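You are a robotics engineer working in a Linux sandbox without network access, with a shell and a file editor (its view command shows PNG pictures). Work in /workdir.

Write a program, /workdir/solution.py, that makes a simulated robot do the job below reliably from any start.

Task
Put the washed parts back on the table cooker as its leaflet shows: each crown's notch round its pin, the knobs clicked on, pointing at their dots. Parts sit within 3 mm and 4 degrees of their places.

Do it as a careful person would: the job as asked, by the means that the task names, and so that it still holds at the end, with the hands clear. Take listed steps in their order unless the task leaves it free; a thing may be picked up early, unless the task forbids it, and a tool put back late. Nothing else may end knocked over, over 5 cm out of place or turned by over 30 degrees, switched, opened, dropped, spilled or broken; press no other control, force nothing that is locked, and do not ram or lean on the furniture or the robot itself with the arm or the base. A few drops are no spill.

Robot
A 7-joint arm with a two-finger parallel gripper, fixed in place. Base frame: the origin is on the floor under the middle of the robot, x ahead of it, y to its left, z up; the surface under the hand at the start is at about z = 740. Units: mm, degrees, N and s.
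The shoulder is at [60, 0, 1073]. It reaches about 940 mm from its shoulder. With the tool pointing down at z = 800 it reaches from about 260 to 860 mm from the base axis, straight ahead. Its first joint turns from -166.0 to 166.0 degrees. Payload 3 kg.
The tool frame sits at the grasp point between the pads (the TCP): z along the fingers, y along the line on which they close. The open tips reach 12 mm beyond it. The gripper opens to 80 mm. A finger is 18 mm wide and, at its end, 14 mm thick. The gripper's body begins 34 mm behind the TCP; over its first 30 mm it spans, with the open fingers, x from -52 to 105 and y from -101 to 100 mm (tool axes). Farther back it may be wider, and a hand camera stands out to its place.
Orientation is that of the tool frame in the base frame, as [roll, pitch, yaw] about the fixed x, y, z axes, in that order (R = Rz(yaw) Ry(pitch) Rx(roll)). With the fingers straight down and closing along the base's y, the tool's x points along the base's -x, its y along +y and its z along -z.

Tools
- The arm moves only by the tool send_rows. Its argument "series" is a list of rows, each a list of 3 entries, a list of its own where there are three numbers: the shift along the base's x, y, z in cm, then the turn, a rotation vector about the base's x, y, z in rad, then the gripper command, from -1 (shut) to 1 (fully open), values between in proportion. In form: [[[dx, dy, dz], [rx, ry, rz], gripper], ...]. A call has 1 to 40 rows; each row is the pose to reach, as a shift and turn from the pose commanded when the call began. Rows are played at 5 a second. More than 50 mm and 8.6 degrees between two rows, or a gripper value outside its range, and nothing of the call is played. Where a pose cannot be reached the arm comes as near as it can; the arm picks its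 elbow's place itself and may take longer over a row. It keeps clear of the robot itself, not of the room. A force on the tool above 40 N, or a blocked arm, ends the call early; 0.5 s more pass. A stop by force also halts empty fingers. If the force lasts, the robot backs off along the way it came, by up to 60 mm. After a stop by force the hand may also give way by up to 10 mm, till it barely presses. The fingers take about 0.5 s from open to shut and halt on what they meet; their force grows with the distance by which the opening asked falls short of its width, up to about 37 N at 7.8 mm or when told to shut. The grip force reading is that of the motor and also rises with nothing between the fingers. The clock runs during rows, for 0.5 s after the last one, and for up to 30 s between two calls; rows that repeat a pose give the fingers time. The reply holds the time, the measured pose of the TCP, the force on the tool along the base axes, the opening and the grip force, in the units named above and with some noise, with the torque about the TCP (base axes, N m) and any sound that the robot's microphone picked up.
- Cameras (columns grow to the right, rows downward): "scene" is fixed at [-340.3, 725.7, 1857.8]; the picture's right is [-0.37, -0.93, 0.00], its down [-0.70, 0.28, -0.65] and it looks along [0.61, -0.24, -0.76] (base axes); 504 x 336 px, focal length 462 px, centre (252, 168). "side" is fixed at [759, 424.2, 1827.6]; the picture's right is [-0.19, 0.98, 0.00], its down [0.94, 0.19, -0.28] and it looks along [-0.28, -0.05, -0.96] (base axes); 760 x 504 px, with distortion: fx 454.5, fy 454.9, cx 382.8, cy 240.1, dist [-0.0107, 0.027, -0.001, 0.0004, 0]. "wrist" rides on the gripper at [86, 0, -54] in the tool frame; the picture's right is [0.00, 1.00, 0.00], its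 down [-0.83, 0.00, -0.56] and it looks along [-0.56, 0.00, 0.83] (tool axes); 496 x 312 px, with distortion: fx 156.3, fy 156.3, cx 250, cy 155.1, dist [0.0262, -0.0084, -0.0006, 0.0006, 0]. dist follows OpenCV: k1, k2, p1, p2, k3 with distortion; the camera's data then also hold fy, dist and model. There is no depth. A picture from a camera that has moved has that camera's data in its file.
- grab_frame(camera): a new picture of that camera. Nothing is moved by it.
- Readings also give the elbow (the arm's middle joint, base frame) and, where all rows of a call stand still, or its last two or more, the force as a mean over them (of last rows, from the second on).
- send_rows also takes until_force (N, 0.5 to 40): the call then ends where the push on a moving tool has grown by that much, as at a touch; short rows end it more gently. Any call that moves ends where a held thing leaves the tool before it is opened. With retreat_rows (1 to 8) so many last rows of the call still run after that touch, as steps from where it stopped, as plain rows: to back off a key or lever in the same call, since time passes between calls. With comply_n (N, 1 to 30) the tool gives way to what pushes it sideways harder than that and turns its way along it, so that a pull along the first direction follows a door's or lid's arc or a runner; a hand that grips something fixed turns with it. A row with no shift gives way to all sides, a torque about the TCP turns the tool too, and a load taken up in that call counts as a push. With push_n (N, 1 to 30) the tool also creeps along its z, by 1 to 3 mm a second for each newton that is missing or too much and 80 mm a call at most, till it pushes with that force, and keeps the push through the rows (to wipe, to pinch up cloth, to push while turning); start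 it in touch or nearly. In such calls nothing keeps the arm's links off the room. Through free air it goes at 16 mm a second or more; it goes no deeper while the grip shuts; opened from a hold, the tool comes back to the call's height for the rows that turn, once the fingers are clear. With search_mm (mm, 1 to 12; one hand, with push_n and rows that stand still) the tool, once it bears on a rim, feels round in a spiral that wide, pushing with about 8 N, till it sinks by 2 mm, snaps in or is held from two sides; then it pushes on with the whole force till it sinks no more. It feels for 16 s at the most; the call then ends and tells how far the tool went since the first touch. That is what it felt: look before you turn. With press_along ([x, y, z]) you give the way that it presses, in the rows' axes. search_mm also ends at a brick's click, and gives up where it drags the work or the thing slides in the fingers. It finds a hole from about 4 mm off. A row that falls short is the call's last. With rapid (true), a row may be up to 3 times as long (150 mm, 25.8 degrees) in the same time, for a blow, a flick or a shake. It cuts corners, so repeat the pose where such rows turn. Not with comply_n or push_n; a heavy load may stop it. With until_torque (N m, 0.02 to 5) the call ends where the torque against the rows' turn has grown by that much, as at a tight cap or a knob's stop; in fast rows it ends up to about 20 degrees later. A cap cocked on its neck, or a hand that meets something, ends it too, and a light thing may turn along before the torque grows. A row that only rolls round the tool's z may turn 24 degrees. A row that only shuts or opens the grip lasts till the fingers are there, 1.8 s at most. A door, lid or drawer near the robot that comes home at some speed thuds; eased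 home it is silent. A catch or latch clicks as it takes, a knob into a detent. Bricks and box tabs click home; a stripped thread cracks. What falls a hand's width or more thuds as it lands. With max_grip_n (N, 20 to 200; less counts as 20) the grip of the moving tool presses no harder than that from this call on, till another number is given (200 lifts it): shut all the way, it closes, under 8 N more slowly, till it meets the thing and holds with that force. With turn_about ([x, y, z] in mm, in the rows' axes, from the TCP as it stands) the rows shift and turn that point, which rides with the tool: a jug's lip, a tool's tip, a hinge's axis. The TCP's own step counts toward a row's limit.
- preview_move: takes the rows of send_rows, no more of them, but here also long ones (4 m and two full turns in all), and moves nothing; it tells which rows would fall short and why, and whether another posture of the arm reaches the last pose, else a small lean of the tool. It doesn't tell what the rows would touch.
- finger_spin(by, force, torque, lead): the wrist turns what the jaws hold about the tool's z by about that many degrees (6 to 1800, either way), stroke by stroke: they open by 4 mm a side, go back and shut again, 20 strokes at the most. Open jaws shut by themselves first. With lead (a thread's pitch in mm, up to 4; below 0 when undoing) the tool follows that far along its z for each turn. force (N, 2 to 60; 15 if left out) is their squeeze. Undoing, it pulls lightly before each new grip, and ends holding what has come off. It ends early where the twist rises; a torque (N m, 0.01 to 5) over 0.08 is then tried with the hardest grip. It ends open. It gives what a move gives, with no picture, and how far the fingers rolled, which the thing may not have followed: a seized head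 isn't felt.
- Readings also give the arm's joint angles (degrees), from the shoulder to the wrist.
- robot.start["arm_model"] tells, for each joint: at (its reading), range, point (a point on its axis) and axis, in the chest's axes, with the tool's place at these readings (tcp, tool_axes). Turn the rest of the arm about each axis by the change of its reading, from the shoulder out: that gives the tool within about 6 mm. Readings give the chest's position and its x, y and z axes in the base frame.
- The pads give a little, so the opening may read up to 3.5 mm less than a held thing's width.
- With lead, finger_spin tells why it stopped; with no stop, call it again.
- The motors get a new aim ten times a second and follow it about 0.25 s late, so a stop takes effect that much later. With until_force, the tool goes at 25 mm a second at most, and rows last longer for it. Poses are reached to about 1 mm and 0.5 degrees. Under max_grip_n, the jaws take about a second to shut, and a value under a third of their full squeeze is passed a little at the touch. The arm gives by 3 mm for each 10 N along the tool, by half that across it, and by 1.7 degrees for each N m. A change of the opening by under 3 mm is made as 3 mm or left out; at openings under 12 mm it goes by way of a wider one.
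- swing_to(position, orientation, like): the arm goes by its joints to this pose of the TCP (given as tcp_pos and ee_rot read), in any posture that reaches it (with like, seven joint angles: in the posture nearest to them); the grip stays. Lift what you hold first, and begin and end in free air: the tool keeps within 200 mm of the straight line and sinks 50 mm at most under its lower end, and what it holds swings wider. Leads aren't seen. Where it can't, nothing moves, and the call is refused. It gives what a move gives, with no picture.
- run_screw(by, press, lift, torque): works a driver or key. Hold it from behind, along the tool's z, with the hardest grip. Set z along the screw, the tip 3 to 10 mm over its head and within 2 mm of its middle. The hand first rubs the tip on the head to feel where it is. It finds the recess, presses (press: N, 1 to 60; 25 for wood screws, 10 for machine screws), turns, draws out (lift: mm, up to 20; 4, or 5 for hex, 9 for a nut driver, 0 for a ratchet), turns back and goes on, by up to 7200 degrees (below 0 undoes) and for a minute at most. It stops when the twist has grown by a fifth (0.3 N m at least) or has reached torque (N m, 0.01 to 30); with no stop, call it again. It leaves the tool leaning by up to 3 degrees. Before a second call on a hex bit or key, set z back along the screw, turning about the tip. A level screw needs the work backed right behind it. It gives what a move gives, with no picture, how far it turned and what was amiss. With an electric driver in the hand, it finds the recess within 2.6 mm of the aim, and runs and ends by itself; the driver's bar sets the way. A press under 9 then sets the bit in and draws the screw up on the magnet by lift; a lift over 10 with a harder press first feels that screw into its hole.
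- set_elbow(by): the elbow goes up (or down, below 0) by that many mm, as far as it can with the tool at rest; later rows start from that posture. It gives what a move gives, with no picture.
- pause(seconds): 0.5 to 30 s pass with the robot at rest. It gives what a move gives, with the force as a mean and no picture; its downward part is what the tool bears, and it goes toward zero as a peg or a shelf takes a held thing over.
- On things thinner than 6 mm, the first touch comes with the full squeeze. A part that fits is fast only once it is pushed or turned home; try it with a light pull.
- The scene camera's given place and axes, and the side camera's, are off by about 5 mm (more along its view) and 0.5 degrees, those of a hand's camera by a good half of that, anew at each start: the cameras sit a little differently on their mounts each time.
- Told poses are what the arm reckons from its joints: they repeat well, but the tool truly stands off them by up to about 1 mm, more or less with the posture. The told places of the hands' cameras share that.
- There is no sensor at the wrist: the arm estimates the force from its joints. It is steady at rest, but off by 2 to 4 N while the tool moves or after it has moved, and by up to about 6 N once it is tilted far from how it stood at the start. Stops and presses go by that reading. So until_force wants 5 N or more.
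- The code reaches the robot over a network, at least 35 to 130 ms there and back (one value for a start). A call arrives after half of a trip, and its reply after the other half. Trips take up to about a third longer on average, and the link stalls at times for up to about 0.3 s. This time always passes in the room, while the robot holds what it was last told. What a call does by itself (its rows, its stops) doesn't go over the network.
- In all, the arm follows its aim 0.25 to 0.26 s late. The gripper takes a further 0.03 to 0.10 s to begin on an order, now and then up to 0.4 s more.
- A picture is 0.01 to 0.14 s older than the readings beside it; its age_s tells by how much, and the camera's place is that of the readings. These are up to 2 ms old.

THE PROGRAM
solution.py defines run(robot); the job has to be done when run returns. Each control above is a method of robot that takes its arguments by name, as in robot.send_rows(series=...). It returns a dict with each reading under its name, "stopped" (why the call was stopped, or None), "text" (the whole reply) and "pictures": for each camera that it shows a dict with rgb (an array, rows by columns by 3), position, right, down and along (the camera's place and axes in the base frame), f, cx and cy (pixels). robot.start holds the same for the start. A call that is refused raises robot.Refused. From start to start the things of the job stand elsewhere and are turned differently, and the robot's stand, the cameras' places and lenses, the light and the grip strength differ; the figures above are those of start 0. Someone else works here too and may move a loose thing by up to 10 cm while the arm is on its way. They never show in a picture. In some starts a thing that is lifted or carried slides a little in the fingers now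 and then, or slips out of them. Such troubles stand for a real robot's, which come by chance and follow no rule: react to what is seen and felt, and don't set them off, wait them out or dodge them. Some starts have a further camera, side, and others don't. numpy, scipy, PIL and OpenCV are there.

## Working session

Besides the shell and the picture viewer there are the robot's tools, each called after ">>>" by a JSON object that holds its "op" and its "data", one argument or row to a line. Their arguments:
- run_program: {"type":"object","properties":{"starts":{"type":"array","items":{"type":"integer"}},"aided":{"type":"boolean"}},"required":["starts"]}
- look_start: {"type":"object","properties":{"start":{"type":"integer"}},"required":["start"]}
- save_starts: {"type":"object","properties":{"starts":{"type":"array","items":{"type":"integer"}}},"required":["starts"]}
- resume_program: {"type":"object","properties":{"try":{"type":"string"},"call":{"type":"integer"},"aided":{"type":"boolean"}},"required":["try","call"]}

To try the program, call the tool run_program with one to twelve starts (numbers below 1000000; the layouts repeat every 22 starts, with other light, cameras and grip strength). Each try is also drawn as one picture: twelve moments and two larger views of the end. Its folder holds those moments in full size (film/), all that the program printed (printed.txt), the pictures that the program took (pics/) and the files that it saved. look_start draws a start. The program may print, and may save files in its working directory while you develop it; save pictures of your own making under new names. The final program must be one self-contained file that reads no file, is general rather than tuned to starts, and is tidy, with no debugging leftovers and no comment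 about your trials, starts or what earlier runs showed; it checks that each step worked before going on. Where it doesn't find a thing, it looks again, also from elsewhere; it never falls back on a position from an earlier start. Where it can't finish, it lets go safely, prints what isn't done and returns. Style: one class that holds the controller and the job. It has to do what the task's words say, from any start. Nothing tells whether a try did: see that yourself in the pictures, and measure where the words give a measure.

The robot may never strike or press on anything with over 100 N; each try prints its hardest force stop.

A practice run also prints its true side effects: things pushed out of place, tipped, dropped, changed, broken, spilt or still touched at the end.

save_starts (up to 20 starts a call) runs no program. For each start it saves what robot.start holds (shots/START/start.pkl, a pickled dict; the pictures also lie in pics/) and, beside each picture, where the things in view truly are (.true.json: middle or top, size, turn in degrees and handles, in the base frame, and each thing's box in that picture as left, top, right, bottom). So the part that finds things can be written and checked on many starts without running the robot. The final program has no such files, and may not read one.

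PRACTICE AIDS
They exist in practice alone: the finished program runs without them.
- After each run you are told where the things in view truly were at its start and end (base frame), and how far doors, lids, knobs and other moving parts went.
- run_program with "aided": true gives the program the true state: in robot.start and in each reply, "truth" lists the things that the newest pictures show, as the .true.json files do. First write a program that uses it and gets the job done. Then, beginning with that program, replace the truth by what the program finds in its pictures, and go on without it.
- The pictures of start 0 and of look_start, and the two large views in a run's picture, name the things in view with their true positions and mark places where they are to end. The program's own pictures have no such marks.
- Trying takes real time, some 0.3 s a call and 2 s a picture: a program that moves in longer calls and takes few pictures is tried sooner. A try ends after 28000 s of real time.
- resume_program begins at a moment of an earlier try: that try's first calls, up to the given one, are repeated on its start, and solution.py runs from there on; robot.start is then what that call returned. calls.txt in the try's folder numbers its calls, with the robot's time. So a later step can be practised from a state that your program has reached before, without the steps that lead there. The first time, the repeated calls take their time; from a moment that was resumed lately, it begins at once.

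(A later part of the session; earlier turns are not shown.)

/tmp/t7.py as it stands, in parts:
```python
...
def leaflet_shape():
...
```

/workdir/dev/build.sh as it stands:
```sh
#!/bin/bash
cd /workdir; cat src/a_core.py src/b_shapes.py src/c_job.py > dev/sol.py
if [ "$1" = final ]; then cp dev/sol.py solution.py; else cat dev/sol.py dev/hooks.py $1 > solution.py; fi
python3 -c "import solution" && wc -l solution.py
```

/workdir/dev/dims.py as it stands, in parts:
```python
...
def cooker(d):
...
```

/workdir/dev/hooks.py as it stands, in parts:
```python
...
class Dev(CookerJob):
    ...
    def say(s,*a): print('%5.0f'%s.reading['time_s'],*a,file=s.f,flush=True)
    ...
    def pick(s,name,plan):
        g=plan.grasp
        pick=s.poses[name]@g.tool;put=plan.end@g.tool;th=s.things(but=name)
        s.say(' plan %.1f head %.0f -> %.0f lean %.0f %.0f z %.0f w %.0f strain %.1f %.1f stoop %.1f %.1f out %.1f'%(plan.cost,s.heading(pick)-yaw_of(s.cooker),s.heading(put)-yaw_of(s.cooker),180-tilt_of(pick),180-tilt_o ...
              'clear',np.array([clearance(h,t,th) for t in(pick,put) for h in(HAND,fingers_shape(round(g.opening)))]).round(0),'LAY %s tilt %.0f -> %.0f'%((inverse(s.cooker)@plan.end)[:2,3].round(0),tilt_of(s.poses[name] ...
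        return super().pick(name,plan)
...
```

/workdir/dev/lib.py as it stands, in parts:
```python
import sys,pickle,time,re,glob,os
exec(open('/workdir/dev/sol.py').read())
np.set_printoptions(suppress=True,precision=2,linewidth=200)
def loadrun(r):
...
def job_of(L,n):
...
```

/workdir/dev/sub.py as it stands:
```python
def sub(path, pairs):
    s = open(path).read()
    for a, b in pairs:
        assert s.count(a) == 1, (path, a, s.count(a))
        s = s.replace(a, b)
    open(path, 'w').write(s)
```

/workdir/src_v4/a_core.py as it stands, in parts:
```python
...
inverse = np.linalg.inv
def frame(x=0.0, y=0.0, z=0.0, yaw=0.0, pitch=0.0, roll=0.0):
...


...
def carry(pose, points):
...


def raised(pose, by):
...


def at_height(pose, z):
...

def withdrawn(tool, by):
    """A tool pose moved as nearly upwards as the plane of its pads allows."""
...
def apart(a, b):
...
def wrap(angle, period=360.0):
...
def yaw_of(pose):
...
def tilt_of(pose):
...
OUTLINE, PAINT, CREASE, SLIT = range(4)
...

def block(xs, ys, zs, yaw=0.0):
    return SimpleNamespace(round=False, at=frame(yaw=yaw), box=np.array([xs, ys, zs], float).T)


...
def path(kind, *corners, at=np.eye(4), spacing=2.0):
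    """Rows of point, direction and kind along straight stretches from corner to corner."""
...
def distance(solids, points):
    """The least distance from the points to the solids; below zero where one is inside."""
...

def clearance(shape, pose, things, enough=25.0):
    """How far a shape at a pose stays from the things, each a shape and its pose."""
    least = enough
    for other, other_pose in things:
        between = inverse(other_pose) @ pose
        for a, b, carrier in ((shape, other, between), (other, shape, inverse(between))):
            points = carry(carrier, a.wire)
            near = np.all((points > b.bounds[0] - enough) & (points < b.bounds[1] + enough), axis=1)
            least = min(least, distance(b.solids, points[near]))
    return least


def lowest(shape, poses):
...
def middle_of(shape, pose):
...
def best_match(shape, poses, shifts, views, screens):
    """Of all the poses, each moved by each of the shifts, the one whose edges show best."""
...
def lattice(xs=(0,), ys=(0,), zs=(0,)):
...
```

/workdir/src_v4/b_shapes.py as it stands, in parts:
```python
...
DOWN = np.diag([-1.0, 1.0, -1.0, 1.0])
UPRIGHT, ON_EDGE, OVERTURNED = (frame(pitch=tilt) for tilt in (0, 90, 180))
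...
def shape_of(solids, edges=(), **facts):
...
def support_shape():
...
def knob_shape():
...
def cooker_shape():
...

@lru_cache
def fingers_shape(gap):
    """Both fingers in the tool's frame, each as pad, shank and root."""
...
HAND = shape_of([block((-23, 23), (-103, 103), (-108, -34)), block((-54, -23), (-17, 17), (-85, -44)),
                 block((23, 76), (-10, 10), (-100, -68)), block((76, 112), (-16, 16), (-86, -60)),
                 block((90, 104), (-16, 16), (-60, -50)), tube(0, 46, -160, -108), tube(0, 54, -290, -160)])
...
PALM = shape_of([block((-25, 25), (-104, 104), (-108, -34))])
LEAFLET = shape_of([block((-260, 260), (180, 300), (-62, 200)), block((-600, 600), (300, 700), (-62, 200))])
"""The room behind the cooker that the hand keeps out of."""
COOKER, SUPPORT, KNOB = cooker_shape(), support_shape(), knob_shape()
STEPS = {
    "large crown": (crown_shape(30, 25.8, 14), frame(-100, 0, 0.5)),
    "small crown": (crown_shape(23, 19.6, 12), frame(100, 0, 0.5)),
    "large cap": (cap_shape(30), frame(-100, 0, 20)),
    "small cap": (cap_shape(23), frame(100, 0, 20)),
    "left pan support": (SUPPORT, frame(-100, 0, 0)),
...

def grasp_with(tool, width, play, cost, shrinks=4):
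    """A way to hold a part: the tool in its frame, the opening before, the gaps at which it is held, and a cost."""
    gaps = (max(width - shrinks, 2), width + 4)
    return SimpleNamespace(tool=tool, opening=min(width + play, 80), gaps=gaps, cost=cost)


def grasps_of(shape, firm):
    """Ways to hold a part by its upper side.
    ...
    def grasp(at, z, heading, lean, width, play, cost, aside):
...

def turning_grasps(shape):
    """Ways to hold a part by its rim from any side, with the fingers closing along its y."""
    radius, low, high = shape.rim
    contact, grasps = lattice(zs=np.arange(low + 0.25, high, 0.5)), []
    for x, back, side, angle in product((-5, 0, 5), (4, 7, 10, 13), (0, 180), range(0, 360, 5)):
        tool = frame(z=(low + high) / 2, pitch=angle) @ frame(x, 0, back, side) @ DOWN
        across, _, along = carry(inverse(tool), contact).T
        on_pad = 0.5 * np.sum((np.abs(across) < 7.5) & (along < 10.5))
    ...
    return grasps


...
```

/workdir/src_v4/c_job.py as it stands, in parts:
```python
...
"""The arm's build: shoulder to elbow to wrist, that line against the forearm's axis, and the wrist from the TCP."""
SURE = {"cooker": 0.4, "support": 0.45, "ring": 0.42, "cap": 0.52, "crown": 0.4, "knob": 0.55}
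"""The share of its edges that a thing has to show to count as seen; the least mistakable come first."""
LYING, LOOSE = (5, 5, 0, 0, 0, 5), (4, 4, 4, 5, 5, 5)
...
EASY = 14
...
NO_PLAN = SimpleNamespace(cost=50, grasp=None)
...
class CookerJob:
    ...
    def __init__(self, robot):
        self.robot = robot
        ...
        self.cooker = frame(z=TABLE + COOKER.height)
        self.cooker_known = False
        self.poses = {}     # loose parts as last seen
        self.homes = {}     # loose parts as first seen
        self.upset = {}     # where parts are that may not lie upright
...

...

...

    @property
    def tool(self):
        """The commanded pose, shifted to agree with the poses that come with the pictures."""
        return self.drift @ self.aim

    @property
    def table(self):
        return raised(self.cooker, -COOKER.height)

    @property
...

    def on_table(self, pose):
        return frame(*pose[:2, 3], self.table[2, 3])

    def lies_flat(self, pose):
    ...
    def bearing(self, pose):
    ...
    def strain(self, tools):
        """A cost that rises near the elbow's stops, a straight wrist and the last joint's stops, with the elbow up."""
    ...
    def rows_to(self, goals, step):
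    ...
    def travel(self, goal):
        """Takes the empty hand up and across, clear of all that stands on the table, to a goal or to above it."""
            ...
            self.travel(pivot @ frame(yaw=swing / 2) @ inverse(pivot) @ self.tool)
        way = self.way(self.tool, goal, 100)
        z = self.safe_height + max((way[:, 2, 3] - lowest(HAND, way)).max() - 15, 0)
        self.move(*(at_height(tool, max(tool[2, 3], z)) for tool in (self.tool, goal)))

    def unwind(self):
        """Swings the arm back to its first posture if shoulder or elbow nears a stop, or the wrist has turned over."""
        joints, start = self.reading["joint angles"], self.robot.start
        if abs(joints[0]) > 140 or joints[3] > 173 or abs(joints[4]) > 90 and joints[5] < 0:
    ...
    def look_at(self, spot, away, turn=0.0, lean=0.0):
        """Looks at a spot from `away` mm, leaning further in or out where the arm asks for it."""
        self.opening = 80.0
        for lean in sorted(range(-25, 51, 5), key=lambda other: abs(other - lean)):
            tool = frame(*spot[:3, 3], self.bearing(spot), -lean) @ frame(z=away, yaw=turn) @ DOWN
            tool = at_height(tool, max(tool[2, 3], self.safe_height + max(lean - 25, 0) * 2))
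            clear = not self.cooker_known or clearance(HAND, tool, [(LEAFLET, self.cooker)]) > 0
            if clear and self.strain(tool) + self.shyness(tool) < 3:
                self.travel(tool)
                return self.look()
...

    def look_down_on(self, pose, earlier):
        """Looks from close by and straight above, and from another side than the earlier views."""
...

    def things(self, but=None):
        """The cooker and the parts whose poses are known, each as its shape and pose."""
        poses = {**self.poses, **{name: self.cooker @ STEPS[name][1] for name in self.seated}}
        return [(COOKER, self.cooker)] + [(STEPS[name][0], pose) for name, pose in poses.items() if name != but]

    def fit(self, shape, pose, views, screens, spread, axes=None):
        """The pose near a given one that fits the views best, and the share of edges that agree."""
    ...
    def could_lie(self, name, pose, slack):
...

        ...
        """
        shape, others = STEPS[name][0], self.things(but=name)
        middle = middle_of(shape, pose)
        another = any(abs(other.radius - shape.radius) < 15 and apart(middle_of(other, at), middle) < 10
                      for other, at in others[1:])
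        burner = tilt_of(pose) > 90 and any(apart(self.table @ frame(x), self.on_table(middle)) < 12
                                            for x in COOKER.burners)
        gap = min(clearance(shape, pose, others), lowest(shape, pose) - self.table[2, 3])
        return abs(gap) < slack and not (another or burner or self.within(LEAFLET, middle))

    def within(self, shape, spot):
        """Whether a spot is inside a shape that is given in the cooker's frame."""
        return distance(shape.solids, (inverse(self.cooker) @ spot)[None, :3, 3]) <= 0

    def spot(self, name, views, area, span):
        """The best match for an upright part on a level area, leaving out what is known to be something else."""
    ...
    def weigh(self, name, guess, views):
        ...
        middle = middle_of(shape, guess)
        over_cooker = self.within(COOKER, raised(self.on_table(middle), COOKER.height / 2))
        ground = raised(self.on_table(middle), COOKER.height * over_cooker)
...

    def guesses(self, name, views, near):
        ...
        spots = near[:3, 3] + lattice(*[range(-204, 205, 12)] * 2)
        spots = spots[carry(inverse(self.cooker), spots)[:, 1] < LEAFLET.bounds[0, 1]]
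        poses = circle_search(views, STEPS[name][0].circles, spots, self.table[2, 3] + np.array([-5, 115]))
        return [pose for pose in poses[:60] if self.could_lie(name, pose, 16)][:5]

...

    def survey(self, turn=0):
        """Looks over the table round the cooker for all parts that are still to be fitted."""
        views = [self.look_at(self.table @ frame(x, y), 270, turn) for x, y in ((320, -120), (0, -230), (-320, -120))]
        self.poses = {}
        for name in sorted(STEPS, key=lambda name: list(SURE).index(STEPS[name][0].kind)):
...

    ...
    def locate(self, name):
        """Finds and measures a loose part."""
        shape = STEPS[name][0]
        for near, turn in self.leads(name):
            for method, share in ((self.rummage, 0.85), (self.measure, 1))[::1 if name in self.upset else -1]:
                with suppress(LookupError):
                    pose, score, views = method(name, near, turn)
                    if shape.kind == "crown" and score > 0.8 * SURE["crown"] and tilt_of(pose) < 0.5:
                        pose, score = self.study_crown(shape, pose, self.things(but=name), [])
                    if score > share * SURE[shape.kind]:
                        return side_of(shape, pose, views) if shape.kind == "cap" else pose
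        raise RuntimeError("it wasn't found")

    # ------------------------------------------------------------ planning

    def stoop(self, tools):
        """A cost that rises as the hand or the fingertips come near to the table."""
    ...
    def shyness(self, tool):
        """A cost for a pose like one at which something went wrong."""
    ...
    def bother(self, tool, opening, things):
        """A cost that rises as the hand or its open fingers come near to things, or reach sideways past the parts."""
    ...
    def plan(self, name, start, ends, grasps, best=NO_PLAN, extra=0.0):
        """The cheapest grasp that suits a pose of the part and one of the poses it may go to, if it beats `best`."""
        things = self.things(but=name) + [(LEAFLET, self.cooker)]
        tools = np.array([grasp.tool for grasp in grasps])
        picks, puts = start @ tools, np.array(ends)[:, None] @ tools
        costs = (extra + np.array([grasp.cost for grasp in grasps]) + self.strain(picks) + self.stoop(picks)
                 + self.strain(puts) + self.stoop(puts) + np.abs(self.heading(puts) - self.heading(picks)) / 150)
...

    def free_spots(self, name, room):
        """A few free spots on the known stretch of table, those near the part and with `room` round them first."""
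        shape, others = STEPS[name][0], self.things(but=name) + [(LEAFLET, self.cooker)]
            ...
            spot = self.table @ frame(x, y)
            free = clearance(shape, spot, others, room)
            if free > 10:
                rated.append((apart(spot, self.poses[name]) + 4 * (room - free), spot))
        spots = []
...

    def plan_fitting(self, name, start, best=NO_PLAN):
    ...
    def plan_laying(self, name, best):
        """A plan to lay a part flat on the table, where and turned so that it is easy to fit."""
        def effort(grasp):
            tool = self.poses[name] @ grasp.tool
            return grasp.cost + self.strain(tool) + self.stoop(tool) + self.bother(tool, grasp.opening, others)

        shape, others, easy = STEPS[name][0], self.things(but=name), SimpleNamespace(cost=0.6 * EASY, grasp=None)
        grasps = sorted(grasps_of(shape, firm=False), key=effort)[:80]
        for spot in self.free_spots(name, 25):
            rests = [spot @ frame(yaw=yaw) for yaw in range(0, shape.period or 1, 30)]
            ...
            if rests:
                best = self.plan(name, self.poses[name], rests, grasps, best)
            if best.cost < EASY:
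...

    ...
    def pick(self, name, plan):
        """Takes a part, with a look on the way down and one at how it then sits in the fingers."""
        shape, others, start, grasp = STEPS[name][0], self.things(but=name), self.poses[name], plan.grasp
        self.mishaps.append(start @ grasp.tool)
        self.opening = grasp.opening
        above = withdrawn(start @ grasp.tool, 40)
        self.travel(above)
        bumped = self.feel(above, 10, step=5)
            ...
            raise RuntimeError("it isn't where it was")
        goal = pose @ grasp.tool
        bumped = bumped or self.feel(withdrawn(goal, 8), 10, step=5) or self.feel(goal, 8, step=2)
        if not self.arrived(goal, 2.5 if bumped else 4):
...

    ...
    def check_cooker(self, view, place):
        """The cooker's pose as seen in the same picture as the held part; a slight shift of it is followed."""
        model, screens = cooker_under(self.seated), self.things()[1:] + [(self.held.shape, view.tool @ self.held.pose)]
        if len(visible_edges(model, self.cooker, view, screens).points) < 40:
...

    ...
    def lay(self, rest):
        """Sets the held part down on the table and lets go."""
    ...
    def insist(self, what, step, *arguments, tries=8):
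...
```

```bash
cd /workdir; cat > /tmp/e.py <<'E'
import sys;sys.path.insert(0,'/workdir/dev')
from sub import sub
sub('src/a_core.py',[
('''def block(xs, ys, zs, yaw=0.0):
    return SimpleNamespace(round=False, at=frame(yaw=yaw), box=np.array([xs, ys, zs], float).T)''',
'''def block(xs, ys, zs, yaw=0.0, roll=0.0):
    return SimpleNamespace(round=False, at=frame(yaw=yaw, roll=roll), box=np.array([xs, ys, zs], float).T)'''),
('''def clearance(shape, pose, things, enough=25.0):''',
'''def within(shape, pose, spot):
    return distance(shape.solids, (inverse(pose) @ spot)[None, :3, 3]) <= 0


def clearance(shape, pose, things, enough=25.0):'''),
])
sub('src/b_shapes.py',[
('''@lru_cache
def fingers_shape''','''def leaflet_shape():
    """The leaflet and its prop, from the middle of its lower edge; it is known by its outline and its dark drawings."""
    board, angles = block((-210, 210), (0, 328), (-160, 0), roll=54), np.linspace(0, 2 * np.pi, 17)
    drawings = [[(105, 39, 0), (199, 39, 0), (199, 96, 0), (105, 96, 0), (105, 39, 0)]]
    drawings += [np.c_[x + a * np.cos(angles), y + b * np.sin(angles), 0 * angles]
                 for x, y, a, b in ((128.5, 74, 17, 17), (175, 74, 17, 17), (-147, 38, 38, 26), (-9, 131, 9, 11))]
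    outline = path(CREASE, (-210, 328, 0), (-210, 5, 0), (210, 5, 0), (210, 328, 0), at=board.at, spacing=12)
    return shape_of([board], [outline] + [path(PAINT, *lap, at=board.at, spacing=8) for lap in drawings], kind="leaflet")


@lru_cache
def fingers_shape'''),
('''LEAFLET = shape_of([block((-260, 260), (180, 300), (-62, 200)), block((-600, 600), (300, 700), (-62, 200))])
"""The room behind the cooker that the hand keeps out of."""
COOKER, SUPPORT, KNOB = cooker_shape(), support_shape(), knob_shape()''',
'''BACK = shape_of([block(xs, (front, 600), (0, 270))
                 for xs, front in (((-700, -460), 230), ((-460, 460), 380), ((460, 700), 230))])
"""The room behind the table and behind the neighbouring work, which the hand keeps out of."""
COOKER, LEAFLET, SUPPORT, KNOB = cooker_shape(), leaflet_shape(), support_shape(), knob_shape()'''),
])
sub('src/c_job.py',[
('''        self.cooker_known = False
        self.poses = {} ''','''        self.cooker_known = False
        self.leaflet = None
        self.poses = {} '''),
('''    def on_table(self, pose):''','''    @property
    def room(self):
        """What stands behind the cooker, as shapes and their poses."""
        return [] if self.leaflet is None else [(LEAFLET, self.leaflet), (BACK, self.table)]

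    def has_room(self, tool, margin):
        return all(clearance(shape, tool, self.room, margin) >= margin for shape in (HAND, fingers_shape(80)))

    def on_table(self, pose):'''),
('''        way = self.way(self.tool, goal, 100)
        z = self.safe_height + max((way[:, 2, 3] - lowest(HAND, way)).max() - 15, 0)
        self.move(*(at_height(tool, max(tool[2, 3], z)) for tool in (self.tool, goal)))
''','''        way = self.way(self.tool, goal, 100)
        z = self.safe_height + max((way[:, 2, 3] - lowest(HAND, way)).max() - 15, 0)
        start, end = (at_height(tool, max(tool[2, 3], z)) for tool in (self.tool, goal))
        way = self.way(start, end, 25)
        lift = next((by for by in range(0, 140, 20) if all(self.has_room(raised(tool, by), 8) for tool in way)), 140)
        self.move(raised(start, lift), raised(end, lift), *[end] * (lift > 0))
'''),
('''        """Looks at a spot from `away` mm, leaning further in or out where the arm asks for it."""
        self.opening = 80.0
        for lean in sorted(range(-25, 51, 5), key=lambda other: abs(other - lean)):
            tool = frame(*spot[:3, 3], self.bearing(spot), -lean) @ frame(z=away, yaw=turn) @ DOWN
            tool = at_height(tool, max(tool[2, 3], self.safe_height + max(lean - 25, 0) * 2))
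            clear = not self.cooker_known or clearance(HAND, tool, [(LEAFLET, self.cooker)]) > 0
            if clear and self.strain(tool) + self.shyness(tool) < 3:
''','''        """Looks at a spot from `away` mm, or as nearly so as the arm and the room allow."""
        self.opening = 80.0
        choices = product(range(-25, 51, 5), (0, 40, -40, 80, -80), (0, 80))
        for lean, aside, back in sorted(choices, key=lambda choice: np.abs(np.subtract(choice, (lean, 0, 0))).sum()):
            tool = frame(*spot[:3, 3], self.bearing(spot), -lean) @ frame(z=away + back, yaw=turn + aside) @ DOWN
            tool = at_height(tool, max(tool[2, 3], self.safe_height + max(lean - 25, 0) * 2))
            if self.strain(tool) + self.shyness(tool) < 3 and self.has_room(tool, 15):
'''),
('''    def things(self, but=None):
        """The cooker and the parts whose poses are known, each as its shape and pose."""
        poses = {**self.poses, **{name: self.cooker @ STEPS[name][1] for name in self.seated}}
        return [(COOKER, self.cooker)] + [(STEPS[name][0], pose) for name, pose in poses.items() if name != but]
''','''    def parts(self, but=None):
        """The parts whose poses are known, each as its shape and pose."""
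        poses = {**self.poses, **{name: self.cooker @ STEPS[name][1] for name in self.seated}}
        return [(STEPS[name][0], pose) for name, pose in poses.items() if name != but]

    def things(self, but=None):
        return [(COOKER, self.cooker)] + self.room + self.parts(but)
'''),
('''        shape, others = STEPS[name][0], self.things(but=name)
        middle = middle_of(shape, pose)
        another = any(abs(other.radius - shape.radius) < 15 and apart(middle_of(other, at), middle) < 10
                      for other, at in others[1:])
        burner = tilt_of(pose) > 90 and any(apart(self.table @ frame(x), self.on_table(middle)) < 12
                                            for x in COOKER.burners)
        gap = min(clearance(shape, pose, others), lowest(shape, pose) - self.table[2, 3])
        return abs(gap) < slack and not (another or burner or self.within(LEAFLET, middle))

    def within(self, shape, spot):
        """Whether a spot is inside a shape that is given in the cooker's frame."""
        return distance(shape.solids, (inverse(self.cooker) @ spot)[None, :3, 3]) <= 0
''','''        shape = STEPS[name][0]
        middle = middle_of(shape, pose)
        another = any(abs(other.radius - shape.radius) < 15 and apart(middle_of(other, at), middle) < 10
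                      for other, at in self.parts(but=name))
        burner = tilt_of(pose) > 90 and any(apart(self.table @ frame(x), self.on_table(middle)) < 12
                                            for x in COOKER.burners)
        gap = min(clearance(shape, pose, self.things(but=name)), lowest(shape, pose) - self.table[2, 3])
        return abs(gap) < slack and not (another or burner or self.too_far_back(middle))

    def too_far_back(self, spot):
        return any(within(shape, pose, raised(self.on_table(spot), 1)) for shape, pose in self.room)
'''),
('''self.within(COOKER, raised(''','''within(COOKER, self.cooker, raised('''),
('''        spots = spots[carry(inverse(self.cooker), spots)[:, 1] < LEAFLET.bounds[0, 1]]
''','''        spots = spots[[not self.too_far_back(frame(*spot)) for spot in spots]]
'''),
('''        """Looks over the table round the cooker for all parts that are still to be fitted."""
        views = [self.look_at(self.table @ frame(x, y), 270, turn) for x, y in ((320, -120), (0, -230), (-320, -120))]
''','''        """Looks over the table round the cooker for the leaflet and for all parts that are still to be fitted."""
        views = [self.look_at(self.table @ frame(x, y), 270, turn) for x, y in ((320, -120), (0, -230), (-320, -120))]
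        self.find_leaflet(views)
'''),
('''    def survey(self, turn=0):''','''    def find_leaflet(self, views):
        screens, shifts = [(COOKER, self.cooker)], lattice(range(-24, 25, 4), range(-52, 53, 4))
        places = [self.table @ frame(x, 170, 0, yaw) for x in range(-150, 151, 50) for yaw in range(-12, 13, 2)]
        pose, score = self.fit(LEAFLET, best_match(LEAFLET, places, shifts, views, screens), views, screens, LYING)
        if self.leaflet is None or score > SURE["leaflet"]:
            self.leaflet = pose

    def survey(self, turn=0):'''),
('''SURE = {"cooker": 0.4, "support"''','''SURE = {"cooker": 0.4, "leaflet": 0.4, "support"'''),
('''        things = self.things(but=name) + [(LEAFLET, self.cooker)]
''','''        things = self.things(but=name)
'''),
('''self.things(but=name) + [(LEAFLET, self.cooker)]
        low, high''','''self.things(but=name)
        low, high'''),
('''self.things()[1:] + [(self.held.shape''','''self.parts() + [(self.held.shape'''),
('''    def free_spots(self, name, room):
        """A few free spots on the known stretch of table, those near the part and with `room` round them first."""''',
'''    def free_spots(self, name, space):
        """A few free spots on the known stretch of table, those near the part and with `space` round them first."""'''),
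('clearance(shape, spot, others, room)','clearance(shape, spot, others, space)'),
('4 * (room - free)','4 * (space - free)'),
])
E
python3 /tmp/e.py && dev/build.sh && awk 'length>120' dev/sol.py
cat > dev/moved.py <<'E'
exec(open('/workdir/dev/lib.py').read())
TRUE={0:(40,289,-2),1:(-56,273,5),2:(-39,279,1),3:(64,284,2),4:(-8,283,0),5:(-66,254,2),6:(113,255,7),7:(91,265,-2),8:(16,279,5),9:(33,245,-4),10:(107,243,-1),11:(10,245,3),12:(120,280,1),13:(-8,250,-4),14:(49,240,0),15:(91,260,-1),16:(2,290,-2),17:(57,289,0),18:(-98,275,4),19:(-26,253,-6),20:(-81,248,-2),21:(4,252,-4)}
def layout(n):
    r=next(r for r in sorted(glob.glob('/workdir/runs/03[1269]_*')) if int(r.split('start')[1])%22==n)
    L=loadrun(r);k=next(k for k,c in enumerate(L['log']) if len(c['poses'])>6);J=job_of(L,k)
    J.poses=dict(J.homes)
    for nm in STEPS:
        if nm not in J.poses:
            p=next((c['poses'][nm] for c in L['log'] if nm in c['poses'] and c['poses'][nm][2,3]<790),None)
            if p is not None: J.poses[nm]=J.homes[nm]=p
    x,y,a=TRUE[n];J.leaflet=J.table@frame(x,y,0,a)@frame(0,-96.5);J.cooker_known=True;J.seated=[]
    def move(*goals,**o):
        for p in J.rows_to(goals,40): J.worst=max(J.worst,float(J.strain(p)));J.near=min(J.near,clearance(HAND,p,J.room[:1]),clearance(fingers_shape(80),p,J.room[:1]))
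        J.aim=goals[-1]
    J.move=move;J.feel=lambda g,*a,**k:move(g);J.look=lambda:SimpleNamespace(tool=J.tool)
    return J
if __name__=='__main__':
  half=int(sys.argv[1]);rng=np.random.default_rng(half+int(sys.argv[4]) if len(sys.argv)>4 else half);N=int(sys.argv[2]);kinds=sys.argv[3]
  for n in range(half,22,2):
    J=layout(n);homes=dict(J.poses);costs=[];lays=0
    for i,name in enumerate(STEPS):
        shape=STEPS[name][0]
        if shape.kind not in kinds: continue
        J.seated=list(STEPS)[:i]
        for _ in range(N):
            J.poses={k:p for k,p in homes.items() if k not in J.seated}
            for _ in range(200):
                a=rng.uniform(0,7);r=rng.uniform(50,100);pose=frame(r*np.cos(a),r*np.sin(a))@homes[name]@frame(yaw=rng.uniform(-30,30))
                x,y,_=(inverse(J.cooker)@pose)[:3,3]
                if clearance(shape,pose,J.things(but=name))>5 and y-shape.radius>-300 and x-shape.radius>-415 and x+shape.radius<420: break
            J.worst=0;J.near=25;note=''
            J.aim=frame(*J.cooker[:2,3],J.safe_height,yaw_of(J.cooker)+90)@DOWN
            try:
                del J.poses[name]
                J.look_at(homes[name],140);J.look_at(pose,140);J.look_at(pose,120,60)
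                if shape.kind=='crown':
                    v=[]
                    for _ in range(2): v.append(J.look_down_on(pose,v))
            except LookupError as e: note+=' LOOK '+str(e)
            J.poses[name]=pose
            plan=fitting=J.plan_fitting(name,pose)
            if plan.cost>EASY: plan=J.plan_laying(name,plan)
            lays+=plan is not fitting;costs.append(plan.cost)
            if plan is not NO_PLAN:
                J.travel(withdrawn(pose@plan.grasp.tool,40))
            if note or plan.cost>25 or J.worst>20 or J.near<5:
                print(' ',n,name,(x.round(),y.round()),'fit %.0f plan %.0f'%(fitting.cost,plan.cost),'strain %.0f near %.0f'%(J.worst,J.near),note,flush=True)
    print(n,len(costs),'lays',lays,'median %.1f'%np.median(costs),flush=True)
E
time (python3 dev/moved.py 0 8 support > /tmp/o0 2>&1 &  python3 dev/moved.py 1 8 support > /tmp/o1 2>&1; wait); cat /tmp/o0 /tmp/o1 | sed 's/np.float64//g'
```

```text
1551 solution.py
    return shape_of([board], [outline] + [path(PAINT, *lap, at=board.at, spacing=8) for lap in drawings], kind="leaflet")
  0 left pan support ((-325.0), (183.0)) fit 50 plan 50 strain 2 near 25 
  0 left pan support ((-301.0), (182.0)) fit 50 plan 50 strain 3 near 25 
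  0 right pan support ((343.0), (113.0)) fit 50 plan 50 strain 2 near 25 
0 16 lays 3 median 10.4
  2 right pan support ((309.0), (139.0)) fit 50 plan 49 strain 2 near 25 
  2 right pan support ((293.0), (163.0)) fit 50 plan 50 strain 2 near 25 
  2 right pan support ((339.0), (147.0)) fit 50 plan 37 strain 2 near 25 
  2 right pan support ((331.0), (162.0)) fit 50 plan 50 strain 2 near 25 
  2 right pan support ((291.0), (156.0)) fit 50 plan 50 strain 2 near 25 
2 16 lays 2 median 0.9
4 16 lays 0 median 0.3
6 16 lays 0 median 4.0
  8 left pan support ((-327.0), (100.0)) fit 50 plan 50 strain 3 near 25 
  8 right pan support ((299.0), (90.0)) fit 38 plan 28 strain 3 near 25 
  8 right pan support ((345.0), (118.0)) fit 50 plan 50 strain 2 near 25 
  8 right pan support ((306.0), (118.0)) fit 50 plan 42 strain 2 near 25 
  8 right pan support ((306.0), (130.0)) fit 50 plan 50 strain 2 near 25 
  8 right pan support ((325.0), (133.0)) fit 50 plan 50 strain 2 near 25 
8 16 lays 7 median 17.4
10 16 lays 1 median 0.4
12 16 lays 1 median 1.6
  14 left pan support ((-245.0), (155.0)) fit 50 plan 50 strain 3 near 25 
14 16 lays 1 median 4.6
  16 left pan support ((-279.0), (75.0)) fit 50 plan 31 strain 4 near 25 
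  16 right pan support ((337.0), (131.0)) fit 50 plan 38 strain 3 near 25 
  16 right pan support ((286.0), (139.0)) fit 50 plan 37 strain 2 near 25 
  16 right pan support ((347.0), (117.0)) fit 50 plan 27 strain 2 near 25 
16 16 lays 8 median 8.7
  18 right pan support ((336.0), (144.0)) fit 50 plan 50 strain 3 near 25 
  18 right pan support ((296.0), (121.0)) fit 50 plan 50 strain 3 near 25 
  18 right pan support ((271.0), (134.0)) fit 50 plan 30 strain 5 near 25 
18 16 lays 2 median 0.5
  20 right pan support ((327.0), (239.0)) fit 50 plan 30 strain 3 near 25 
  20 right pan support ((233.0), (201.0)) fit 50 plan 50 strain 3 near 25 
  20 right pan support ((263.0), (203.0)) fit 50 plan 45 strain 3 near 25 
20 16 lays 4 median 0.4
  1 right pan support ((292.0), (102.0)) fit 50 plan 50 strain 1 near 25 
  1 right pan support ((294.0), (82.0)) fit 50 plan 50 strain 2 near 25 
  1 right pan support ((305.0), (81.0)) fit 50 plan 50 strain 3 near 25 
  1 right pan support ((290.0), (80.0)) fit 50 plan 50 strain 1 near 25 
  1 right pan support ((312.0), (106.0)) fit 50 plan 50 strain 2 near 25 
  1 right pan support ((310.0), (87.0)) fit 50 plan 50 strain 2 near 25 
  1 right pan support ((340.0), (44.0)) fit 50 plan 38 strain 2 near 25 
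1 16 lays 1 median 5.8
3 16 lays 0 median 0.6
5 16 lays 3 median 4.8
  7 right pan support ((338.0), (89.0)) fit 50 plan 32 strain 3 near 25 
  7 right pan support ((339.0), (93.0)) fit 50 plan 30 strain 2 near 25 
7 16 lays 2 median 0.4
9 16 lays 0 median 4.8
11 16 lays 0 median 0.2
  13 left pan support ((-319.0), (241.0)) fit 50 plan 50 strain 2 near 25 
  13 left pan support ((-304.0), (238.0)) fit 50 plan 50 strain 3 near 15 
13 16 lays 0 median 0.2
15 16 lays 0 median 1.0
  17 right pan support ((311.0), (128.0)) fit 50 plan 50 strain 1 near 25 
  17 right pan support ((343.0), (149.0)) fit 50 plan 50 strain 2 near 25 
  17 right pan support ((338.0), (146.0)) fit 50 plan 50 strain 1 near 25 
17 16 lays 3 median 8.6
  19 right pan support ((268.0), (129.0)) fit 50 plan 50 strain 3 near 25 
  19 right pan support ((308.0), (106.0)) fit 50 plan 45 strain 3 near 25 
  19 right pan support ((285.0), (123.0)) fit 50 plan 50 strain 3 near 25 
19 16 lays 3 median 2.4
  21 left pan support ((-318.0), (254.0)) fit 50 plan 50 strain 2 near 25 
  21 right pan support ((293.0), (214.0)) fit 50 plan 50 strain 2 near 25 
  21 right pan support ((310.0), (254.0)) fit 50 plan 50 strain 2 near 18 
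21 16 lays 0 median 0.2
real	4m6.022s
user	7m1.221s
sys	0m0.571s
```

```bash
cd /workdir; cat > /tmp/t8.py <<'E'
exec(open('/workdir/dev/lib.py').read())
for r in sorted(glob.glob('/workdir/runs/03[1269]_*')):
    L=loadrun(r);T=open(r+'/trace.txt').read();P=open(r+'/printed.txt').read()
    homes=next(c for c in L['log'] if len(c['poses'])>6)['poses']
    for name in STEPS:
        if f'{name}: it slipped' in P or name not in homes: continue
        ps=[c['poses'][name] for c in L['log'] if name in c['poses'] and c['poses'][name][2,3]<760 and c['name']==name and 'pick' in c['by']]
        if not ps: continue
        p=ps[-1];h=min((q for k,q in homes.items() if STEPS[k][0] is STEPS[name][0]),key=lambda q:apart(q,p))
        if apart(p,h)>8 and 'LAY' not in T.split('== '+name)[1].split('==')[0]+T.split('== '+name)[-1].split('==')[0]:
            d=lambda q:np.linalg.norm(q[:2,3]-[60,0]);c=lambda q:(inverse(L['cooker'])@q)[:2,3].round(0)
            print(r.split('/')[-1],name,c(h),c(p),'by %.0f'%apart(p,h),'reach %.0f -> %.0f'%(d(h),d(p)),'turn %.0f'%wrap(yaw_of(p)-yaw_of(h),STEPS[name][0].period or 1))
E
python3 /tmp/t8.py
cat > /tmp/t9.py <<'E'
import sys;sys.argv=sys.argv[:1]
exec(open('/workdir/dev/moved.py').read().split("if __name__")[0])
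for n,name,x,y in ((21,'left pan support',-306,235),(21,'right pan support',293,214),(13,'left pan support',-319,241),(0,'left pan support',-325,183),(0,'right pan support',343,113),(2,'right pan support',309,139),(1,'right pan support',292,102),(14,'left pan support',-245,155),(19,'right pan support',268,129),(20,'right pan support',233,201)):
    J=layout(n);J.seated=list(STEPS)[:4];J.poses={k:p for k,p in J.poses.items() if k not in J.seated}
    pose=J.table@frame(x,y)@frame(yaw=yaw_of(J.poses[name])-yaw_of(J.table));J.poses[name]=pose;th=J.things(but=name)
    rows=[]
    for g in grasps_of(SUPPORT,False):
        t=pose@g.tool;s=float(J.strain(t))
        if s<200: rows.append((g.cost+s+J.stoop(t)+J.bother(t,g.opening,th),g.cost,s,J.stoop(t),J.bother(t,g.opening,th),180-tilt_of(t),np.hypot(*g.tool[:2,3]),clearance(HAND,t,th),clearance(HAND,t,J.room)))
    print(n,name,x,y,'reach %.0f'%np.linalg.norm(pose[:2,3]-[60,0]),'yaw vs bearing %.0f'%wrap(yaw_of(pose)+45-J.bearing(pose),90),np.array(sorted(rows)[:1]).round(0))
E
python3 /tmp/t9.py
```

```text
031_start205 small crown [ -36. -230.] [ -38. -191.] by 39 reach 449 -> 484 turn -67
031_start210 left knob [-239. -150.] [-211. -226.] by 81 reach 576 -> 494 turn 8
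032_start214 right pan support [318.  55.] [286.  -1.] by 64 reach 860 -> 797 turn -0
032_start216 left pan support [-311.   -9.] [-347.  -86.] by 84 reach 646 -> 579 turn -1
036_start229 left pan support [-304.   27.] [-286.  101.] by 76 reach 749 -> 816 turn -1
036_start234 right knob [ 195. -207.] [ 253. -223.] by 60 reach 525 -> 535 turn 1
039_start241 small cap [-261. -244.] [-193. -232.] by 69 reach 398 -> 368 turn 0
039_start244 small crown [  -3. -219.] [ -39. -252.] by 50 reach 527 -> 495 turn -61
21 left pan support -306 235 reach 836 yaw vs bearing 20 [[92. 15.  6.  0. 71. 40. 46. -3. -3.]]
21 right pan support 293 214 reach 813 yaw vs bearing -7 [[29. 17.  3.  0.  9. 30. 74.  7.  7.]]
13 left pan support -319 241 reach 847 yaw vs bearing 16 [[229.  15.   5.   0. 208.  40.  34. -11. -11.]]
0 left pan support -325 183 reach 919 yaw vs bearing 36 [[75. 22.  7.  0. 46. 40. 74. -0. 25.]]
0 right pan support 343 113 reach 899 yaw vs bearing -16 [[11.  7.  4.  0.  0. 30. 40. 25. 25.]]
2 right pan support 309 139 reach 937 yaw vs bearing 37 []
1 right pan support 292 102 reach 955 yaw vs bearing -18 []
14 left pan support -245 155 reach 883 yaw vs bearing 26 [[99.  6.  5.  0. 88. 20. 46. -4.  8.]]
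19 right pan support 268 129 reach 911 yaw vs bearing -31 [[83. 17.  5.  0. 61. 30. 68. -1. 25.]]
20 right pan support 233 201 reach 877 yaw vs bearing -22 [[70. 17.  0.  0. 53. 30. 68. -1. -1.]]
```

```bash
cd /workdir; cat > dev/far.py <<'E'
exec(open('/workdir/dev/moved.py').read().split("if __name__")[0])
def best(J,pose,grasps,th,ok=lambda g:True,limit=45):
    tools=pose@np.array([g.tool for g in grasps]);c=np.array([g.cost for g in grasps])+J.strain(tools)+J.stoop(tools);b=limit
    for k in np.argsort(c):
        if c[k]>=b: break
        if ok(grasps[k]): b=min(b,c[k]+J.bother(tools[k],grasps[k].opening,th))
        if b<15: break
    return b
def G(at,z,heading,lean,cost,play=24): return grasp_with(at@frame(0,0,z+min(.13*abs(lean),3),heading)@frame(pitch=-lean)@DOWN,6,play,cost+(lean/12)**2)
base=grasps_of(SUPPORT,False)
A=[G(frame(yaw=arm)@frame(out),z,h,lean,(out-40)/4 if out>40 else 0) for arm in range(45,360,90) for out in (40,55,68) for z in (44,47) for h in (0,180) for lean in range(-55,56,5)]
B=[]
for arm,out,turn,h,lean in product(range(45,360,90),(55,68),(-36,-24,-12,12,24,36),(0,180),range(-50,51,10)):
    at=frame(yaw=arm)@frame(out);g=G(at@frame(yaw=turn),44,h,lean,(out-40)/4+abs(turn)/12);g.after=at@frame(yaw=turn)@inverse(at);g.key=(arm,out,turn);B.append(g)
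C=[]
for way,lean,h in product(range(0,360,10),range(0,46,10),range(0,360,45)):
    t=frame(yaw=way)@frame(42,0,14+min(.2*lean,6))@frame(pitch=lean)@frame(yaw=h)@DOWN
    if clearance(fingers_shape(0),t,[(SUPPORT,UPRIGHT)])>2 and clearance(HAND,t,[(SUPPORT,UPRIGHT)])>3:
        g=grasp_with(t,0,0,5+(lean/12)**2);g.key=way;g.after=frame(yaw=way)@frame(45)@frame(yaw=-way);C.append(g)
half=int(sys.argv[1]);rng=np.random.default_rng(half);tot=0
for n in range(half,22,2):
    J=layout(n);homes=dict(J.poses)
    for i,name in enumerate(STEPS):
        if 'support' not in name: continue
        J.seated=list(STEPS)[:i];J.poses={k:p for k,p in homes.items() if k not in J.seated};th=J.things(but=name)
        for _ in range(12):
            for _ in range(200):
                a=rng.uniform(0,7);r=rng.uniform(40,90);pose=frame(r*np.cos(a),r*np.sin(a))@homes[name]
                x,y,_=(inverse(J.cooker)@pose)[:3,3]
                if clearance(SUPPORT,pose,th)>8 and x-73>-415 and x+73<420: break
            tot+=1;b=best(J,pose,base,th)
            if b>30:
                memo={}
                def ok(g):
                    if g.key not in memo: memo[g.key]=clearance(SUPPORT,pose@g.after,th)>1
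                    return memo[g.key]
                print(n,name[:5],'(%.0f,%.0f) reach %.0f'%(x,y,np.linalg.norm(pose[:2,3]-[60,0])),'now %.0f A %.0f B %.0f C %.0f'%(b,best(J,pose,A,th),best(J,pose,B,th,ok),best(J,pose,C,th,ok)),flush=True)
print('total',tot,len(C))
E
time (python3 dev/far.py 0 > /tmp/o0 2>&1 &  python3 dev/far.py 1 > /tmp/o1 2>&1; wait); cat /tmp/o0 /tmp/o1
```

```text
0 left  (-311,188) reach 919 now 45 A 45 B 22 C 45
0 left  (-331,174) reach 912 now 40 A 28 B 18 C 24
0 left  (-289,149) reach 876 now 45 A 45 B 15 C 45
2 right (314,130) reach 930 now 45 A 45 B 26 C 45
2 right (295,143) reach 936 now 45 A 45 B 45 C 45
2 right (298,154) reach 948 now 45 A 45 B 45 C 45
2 right (326,150) reach 953 now 45 A 45 B 45 C 45
8 right (301,110) reach 926 now 31 A 21 B 42 C 45
14 left  (-287,166) reach 906 now 45 A 45 B 16 C 45
14 left  (-302,144) reach 890 now 45 A 18 B 16 C 45
14 left  (-310,142) reach 891 now 45 A 18 B 14 C 22
14 left  (-311,166) reach 914 now 45 A 45 B 16 C 45
14 left  (-266,162) reach 896 now 45 A 45 B 21 C 45
14 left  (-319,170) reach 920 now 45 A 45 B 17 C 45
18 right (315,132) reach 932 now 33 A 29 B 43 C 45
18 right (334,141) reach 950 now 30 A 30 B 35 C 45
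18 right (296,149) reach 936 now 45 A 45 B 45 C 45
18 right (278,140) reach 918 now 34 A 30 B 45 C 45
18 right (324,144) reach 947 now 40 A 36 B 45 C 45
20 right (252,211) reach 893 now 45 A 45 B 19 C 25
20 right (273,238) reach 924 now 45 A 45 B 21 C 45
20 right (259,217) reach 900 now 45 A 45 B 19 C 45
total 264 296
1 right (333,63) reach 941 now 45 A 45 B 45 C 45
1 right (292,92) reach 946 now 45 A 45 B 45 C 45
1 right (293,72) reach 930 now 45 A 45 B 45 C 45
13 left  (-308,238) reach 841 now 45 A 45 B 18 C 9
13 left  (-307,215) reach 819 now 45 A 45 B 13 C 7
13 left  (-316,224) reach 830 now 45 A 45 B 9 C 9
13 left  (-316,243) reach 848 now 45 A 45 B 21 C 13
13 left  (-321,247) reach 853 now 45 A 45 B 15 C 15
19 right (295,127) reach 919 now 45 A 45 B 45 C 45
19 right (280,128) reach 914 now 45 A 45 B 45 C 45
19 right (280,113) reach 900 now 45 A 45 B 27 C 45
19 right (289,111) reach 902 now 45 A 45 B 36 C 45
19 right (277,114) reach 900 now 45 A 45 B 29 C 45
21 left  (-327,256) reach 864 now 45 A 45 B 14 C 22
21 left  (-320,261) reach 865 now 45 A 45 B 18 C 21
21 left  (-302,267) reach 864 now 45 A 45 B 45 C 45
21 left  (-311,246) reach 848 now 45 A 45 B 14 C 17
21 right (325,228) reach 838 now 45 A 45 B 8 C 18
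total 264 296
real	0m15.102s
user	0m24.687s
sys	0m0.393s
```

```bash
cd /workdir; cat > /tmp/e.py <<'E'
import sys;sys.path.insert(0,'/workdir/dev')
from sub import sub
sub('src/b_shapes.py',[
('''    outline = path(CREASE, (-210, 328, 0), (-210, 5, 0), (210, 5, 0), (210, 328, 0), at=board.at, spacing=12)
    return shape_of([board], [outline] + [path(PAINT, *lap, at=board.at, spacing=8) for lap in drawings], kind="leaflet")
''','''    edges = [path(PAINT, *lap, at=board.at, spacing=8) for lap in drawings]
    edges.append(path(CREASE, (-210, 328, 0), (-210, 5, 0), (210, 5, 0), (210, 328, 0), at=board.at, spacing=12))
    return shape_of([board], edges, kind="leaflet")
'''),
('''def grasp_with(tool, width, play, cost, shrinks=4):
    """A way to hold a part: the tool in its frame, the opening before, the gaps at which it is held, and a cost."""
    gaps = (max(width - shrinks, 2), width + 4)
    return SimpleNamespace(tool=tool, opening=min(width + play, 80), gaps=gaps, cost=cost)
''','''def grasp_with(tool, width, play, cost, shrinks=4, swivel=UPRIGHT):
    """A way to hold a part: the tool in its frame, the opening before, the gaps at which it is held, and a cost.

    `swivel` is how the part moves as the pads shut on it.
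    """
    gaps = (max(width - shrinks, 2), width + 4)
    return SimpleNamespace(tool=tool, opening=min(width + play, 80), gaps=gaps, cost=cost, swivel=swivel)
'''),
('''def turning_grasps(shape):''','''def swivelling_grasps(pose, things):
    """Ways to pinch an arm of a pan support askew, so that it swivels into line with the pads, clear of the things."""
    grasps = []
    for arm, out, turn in product(range(45, 360, 90), (55, 67), range(-44, 45, 11)):
        at = frame(yaw=arm) @ frame(out, 0, 46)
        swivel = at @ frame(yaw=turn) @ inverse(at)
        if clearance(SUPPORT, pose @ swivel, things) > 2:
            grasps += [grasp_with(at @ frame(pitch=lean) @ frame(yaw=heading) @ DOWN, 6, 24 + abs(turn) / 5,
                                  out / 4 - 9 + abs(turn) / 11 + (lean / 12) ** 2, swivel=swivel)
                       for lean in range(0, 56, 5) for heading in (0, 180)]
    return grasps


def turning_grasps(shape):'''),
])
sub('src/c_job.py',[
('''        picks, puts = start @ tools, np.array(ends)[:, None] @ tools
''','''        picks, puts = start @ np.array([grasp.swivel for grasp in grasps]) @ tools, np.array(ends)[:, None] @ tools
'''),
('''            tool = self.poses[name] @ grasp.tool
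            return grasp.cost + self.strain(tool) + self.stoop(tool) + self.bother(tool, grasp.opening, others)

        shape, others, easy = STEPS[name][0], self.things(but=name), SimpleNamespace(cost=0.6 * EASY, grasp=None)
        grasps = sorted(grasps_of(shape, firm=False), key=effort)[:80]
''','''            tool = start @ grasp.swivel @ grasp.tool
            cost = grasp.cost + self.strain(tool) + self.stoop(tool)
            return cost + self.bother(tool, grasp.opening, others) if cost < best.cost else cost

        shape, start, others = STEPS[name][0], self.poses[name], self.things(but=name)
        grasps, easy = grasps_of(shape, firm=False), SimpleNamespace(cost=0.6 * EASY, grasp=None)
        if shape is SUPPORT and self.lies_flat(start):
            grasps += swivelling_grasps(start, others)
        grasps = sorted(grasps, key=effort)[:80]
'''),
('''best = self.plan(name, self.poses[name], rests, grasps, best)''','''best = self.plan(name, start, rests, grasps, best)'''),
('''        self.mishaps.append(start @ grasp.tool)
        self.opening = grasp.opening
        above = withdrawn(start @ grasp.tool, 40)
''','''        self.mishaps.append(start @ grasp.swivel @ grasp.tool)
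        self.opening = grasp.opening
        above = withdrawn(start @ grasp.swivel @ grasp.tool, 40)
'''),
('''        goal = pose @ grasp.tool
''','''        pose = pose @ grasp.swivel
        goal = pose @ grasp.tool
'''),
])
E
python3 /tmp/e.py && dev/build.sh && awk 'length>120' dev/sol.py; sed -i 's/rng.uniform(50,100)/rng.uniform(40,95)/; s/pose@plan.grasp.tool/pose@plan.grasp.swivel@plan.grasp.tool/; s/@frame(yaw=rng.uniform(-30,30))//' dev/moved.py; sed -i 's/pick=s.poses\[name\]@g.tool/pick=s.poses[name]@g.swivel@g.tool/; s/,.cpu %.0f.%(time.process_time()-s.t0))\n        return super().pick//' dev/hooks.py; grep -n "pick=" dev/hooks.py | cut -c1-120
time (python3 dev/moved.py 0 10 support > /tmp/o0 2>&1 &  python3 dev/moved.py 1 10 support > /tmp/o1 2>&1; wait); cat /tmp/o0 /tmp/o1 | sed 's/np.float64//g' | grep -v median
```

```text
1573 solution.py
51:        pick=s.poses[name]@g.swivel@g.tool;put=plan.end@g.tool;th=s.things(but=name)
  0 left pan support ((-310.0), (193.0)) fit 50 plan 42 strain 2 near 25 
  0 left pan support ((-331.0), (178.0)) fit 50 plan 36 strain 2 near 25 
  2 right pan support ((324.0), (152.0)) fit 50 plan 50 strain 3 near 25 
  2 right pan support ((302.0), (134.0)) fit 50 plan 29 strain 2 near 25 
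  2 right pan support ((313.0), (132.0)) fit 50 plan 35 strain 2 near 25 
  8 right pan support ((339.0), (116.0)) fit 50 plan 40 strain 2 near 25 
  8 right pan support ((332.0), (124.0)) fit 50 plan 48 strain 2 near 25 
  8 right pan support ((319.0), (120.0)) fit 50 plan 50 strain 3 near 25 
  18 right pan support ((317.0), (124.0)) fit 50 plan 25 strain 2 near 25 
  18 right pan support ((316.0), (150.0)) fit 50 plan 45 strain 2 near 25 
  18 right pan support ((308.0), (154.0)) fit 50 plan 50 strain 2 near 25 
  18 right pan support ((319.0), (139.0)) fit 50 plan 45 strain 2 near 25 
  18 right pan support ((342.0), (137.0)) fit 50 plan 35 strain 2 near 25 
  20 right pan support ((259.0), (238.0)) fit 50 plan 26 strain 3 near 25 
  20 right pan support ((340.0), (231.0)) fit 50 plan 29 strain 3 near 25 
  1 right pan support ((342.0), (60.0)) fit 50 plan 50 strain 3 near 25 
  1 right pan support ((341.0), (39.0)) fit 50 plan 37 strain 2 near 25 
  1 right pan support ((334.0), (64.0)) fit 50 plan 50 strain 3 near 25 
  1 right pan support ((330.0), (34.0)) fit 50 plan 27 strain 3 near 25 
  1 right pan support ((336.0), (34.0)) fit 39 plan 28 strain 3 near 25 
  19 right pan support ((338.0), (111.0)) fit 50 plan 25 strain 3 near 25 
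  19 right pan support ((320.0), (128.0)) fit 50 plan 50 strain 2 near 25 
  19 right pan support ((286.0), (127.0)) fit 50 plan 50 strain 2 near 25 
  19 right pan support ((277.0), (132.0)) fit 50 plan 50 strain 2 near 25 
real	3m48.769s
user	6m4.553s
sys	0m0.341s
```

```bash
cd /workdir; cat > dev/x_swivel.py <<'E'
class X(Dev):
    "forces swivelling grasps on the supports"
    def run(s):
        global grasps_of,swivelling_grasps
        rng=np.random.default_rng(int(abs(s.reading['tcp_pos'][0]*1000)))
        s.insist('cooker',s.prepare,tries=2);G,S=grasps_of,swivelling_grasps
        s.say('leaflet',(inverse(s.cooker)@s.leaflet)[:2,3])
        for name in ('left pan support','right pan support'):
            for _ in range(2):
                turn,lean=rng.choice([22,33,44]),rng.choice([10,30,45])
                grasps_of=lambda shape,firm:G(shape,firm) if firm else []
                swivelling_grasps=lambda *a:[g for g in S(*a) if abs(abs(yaw_of(g.swivel))-turn)<1 and 180-tilt_of(g.tool)>lean-1]
                def step():
                    s.name=name;s.unwind();s.poses[name]=s.locate(name);plan=s.plan_laying(name,NO_PLAN)
                    if plan is NO_PLAN: return s.say('NOPLAN',turn,lean)
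                    s.say('SWIVEL %.0f'%yaw_of(plan.grasp.swivel));s.pick(name,plan);s.lay(plan.end);s.say('  laid at',plan.end[:2,3],yaw_of(plan.end))
                s.insist(name,step,tries=1)
            grasps_of,swivelling_grasps=G,S
            s.say('RESULT',name,s.insist(name,s.fit_part,name,tries=3))
E
dev/build.sh dev/x_swivel.py; cat dev/sum.sh
```

```text
1592 solution.py
#!/bin/bash
cd /workdir; for r in runs/$1; do echo "#### $r"; grep -E 'FLIP|DROPP|RESULT|!!|NOARR|located| plan |UNWOUND|play.*(thud|blocked|left the)' $r/trace.txt | grep -v 'on purpose' | sed -E 's/strain/st/; s/located/loc/; s/burner //; s/cpu [0-9]*//; s/\.0([], )])/\1/g; s/ st 0 0 stoop 0 0 out 0//; s/ +/ /g' | cut -c1-170; done
```

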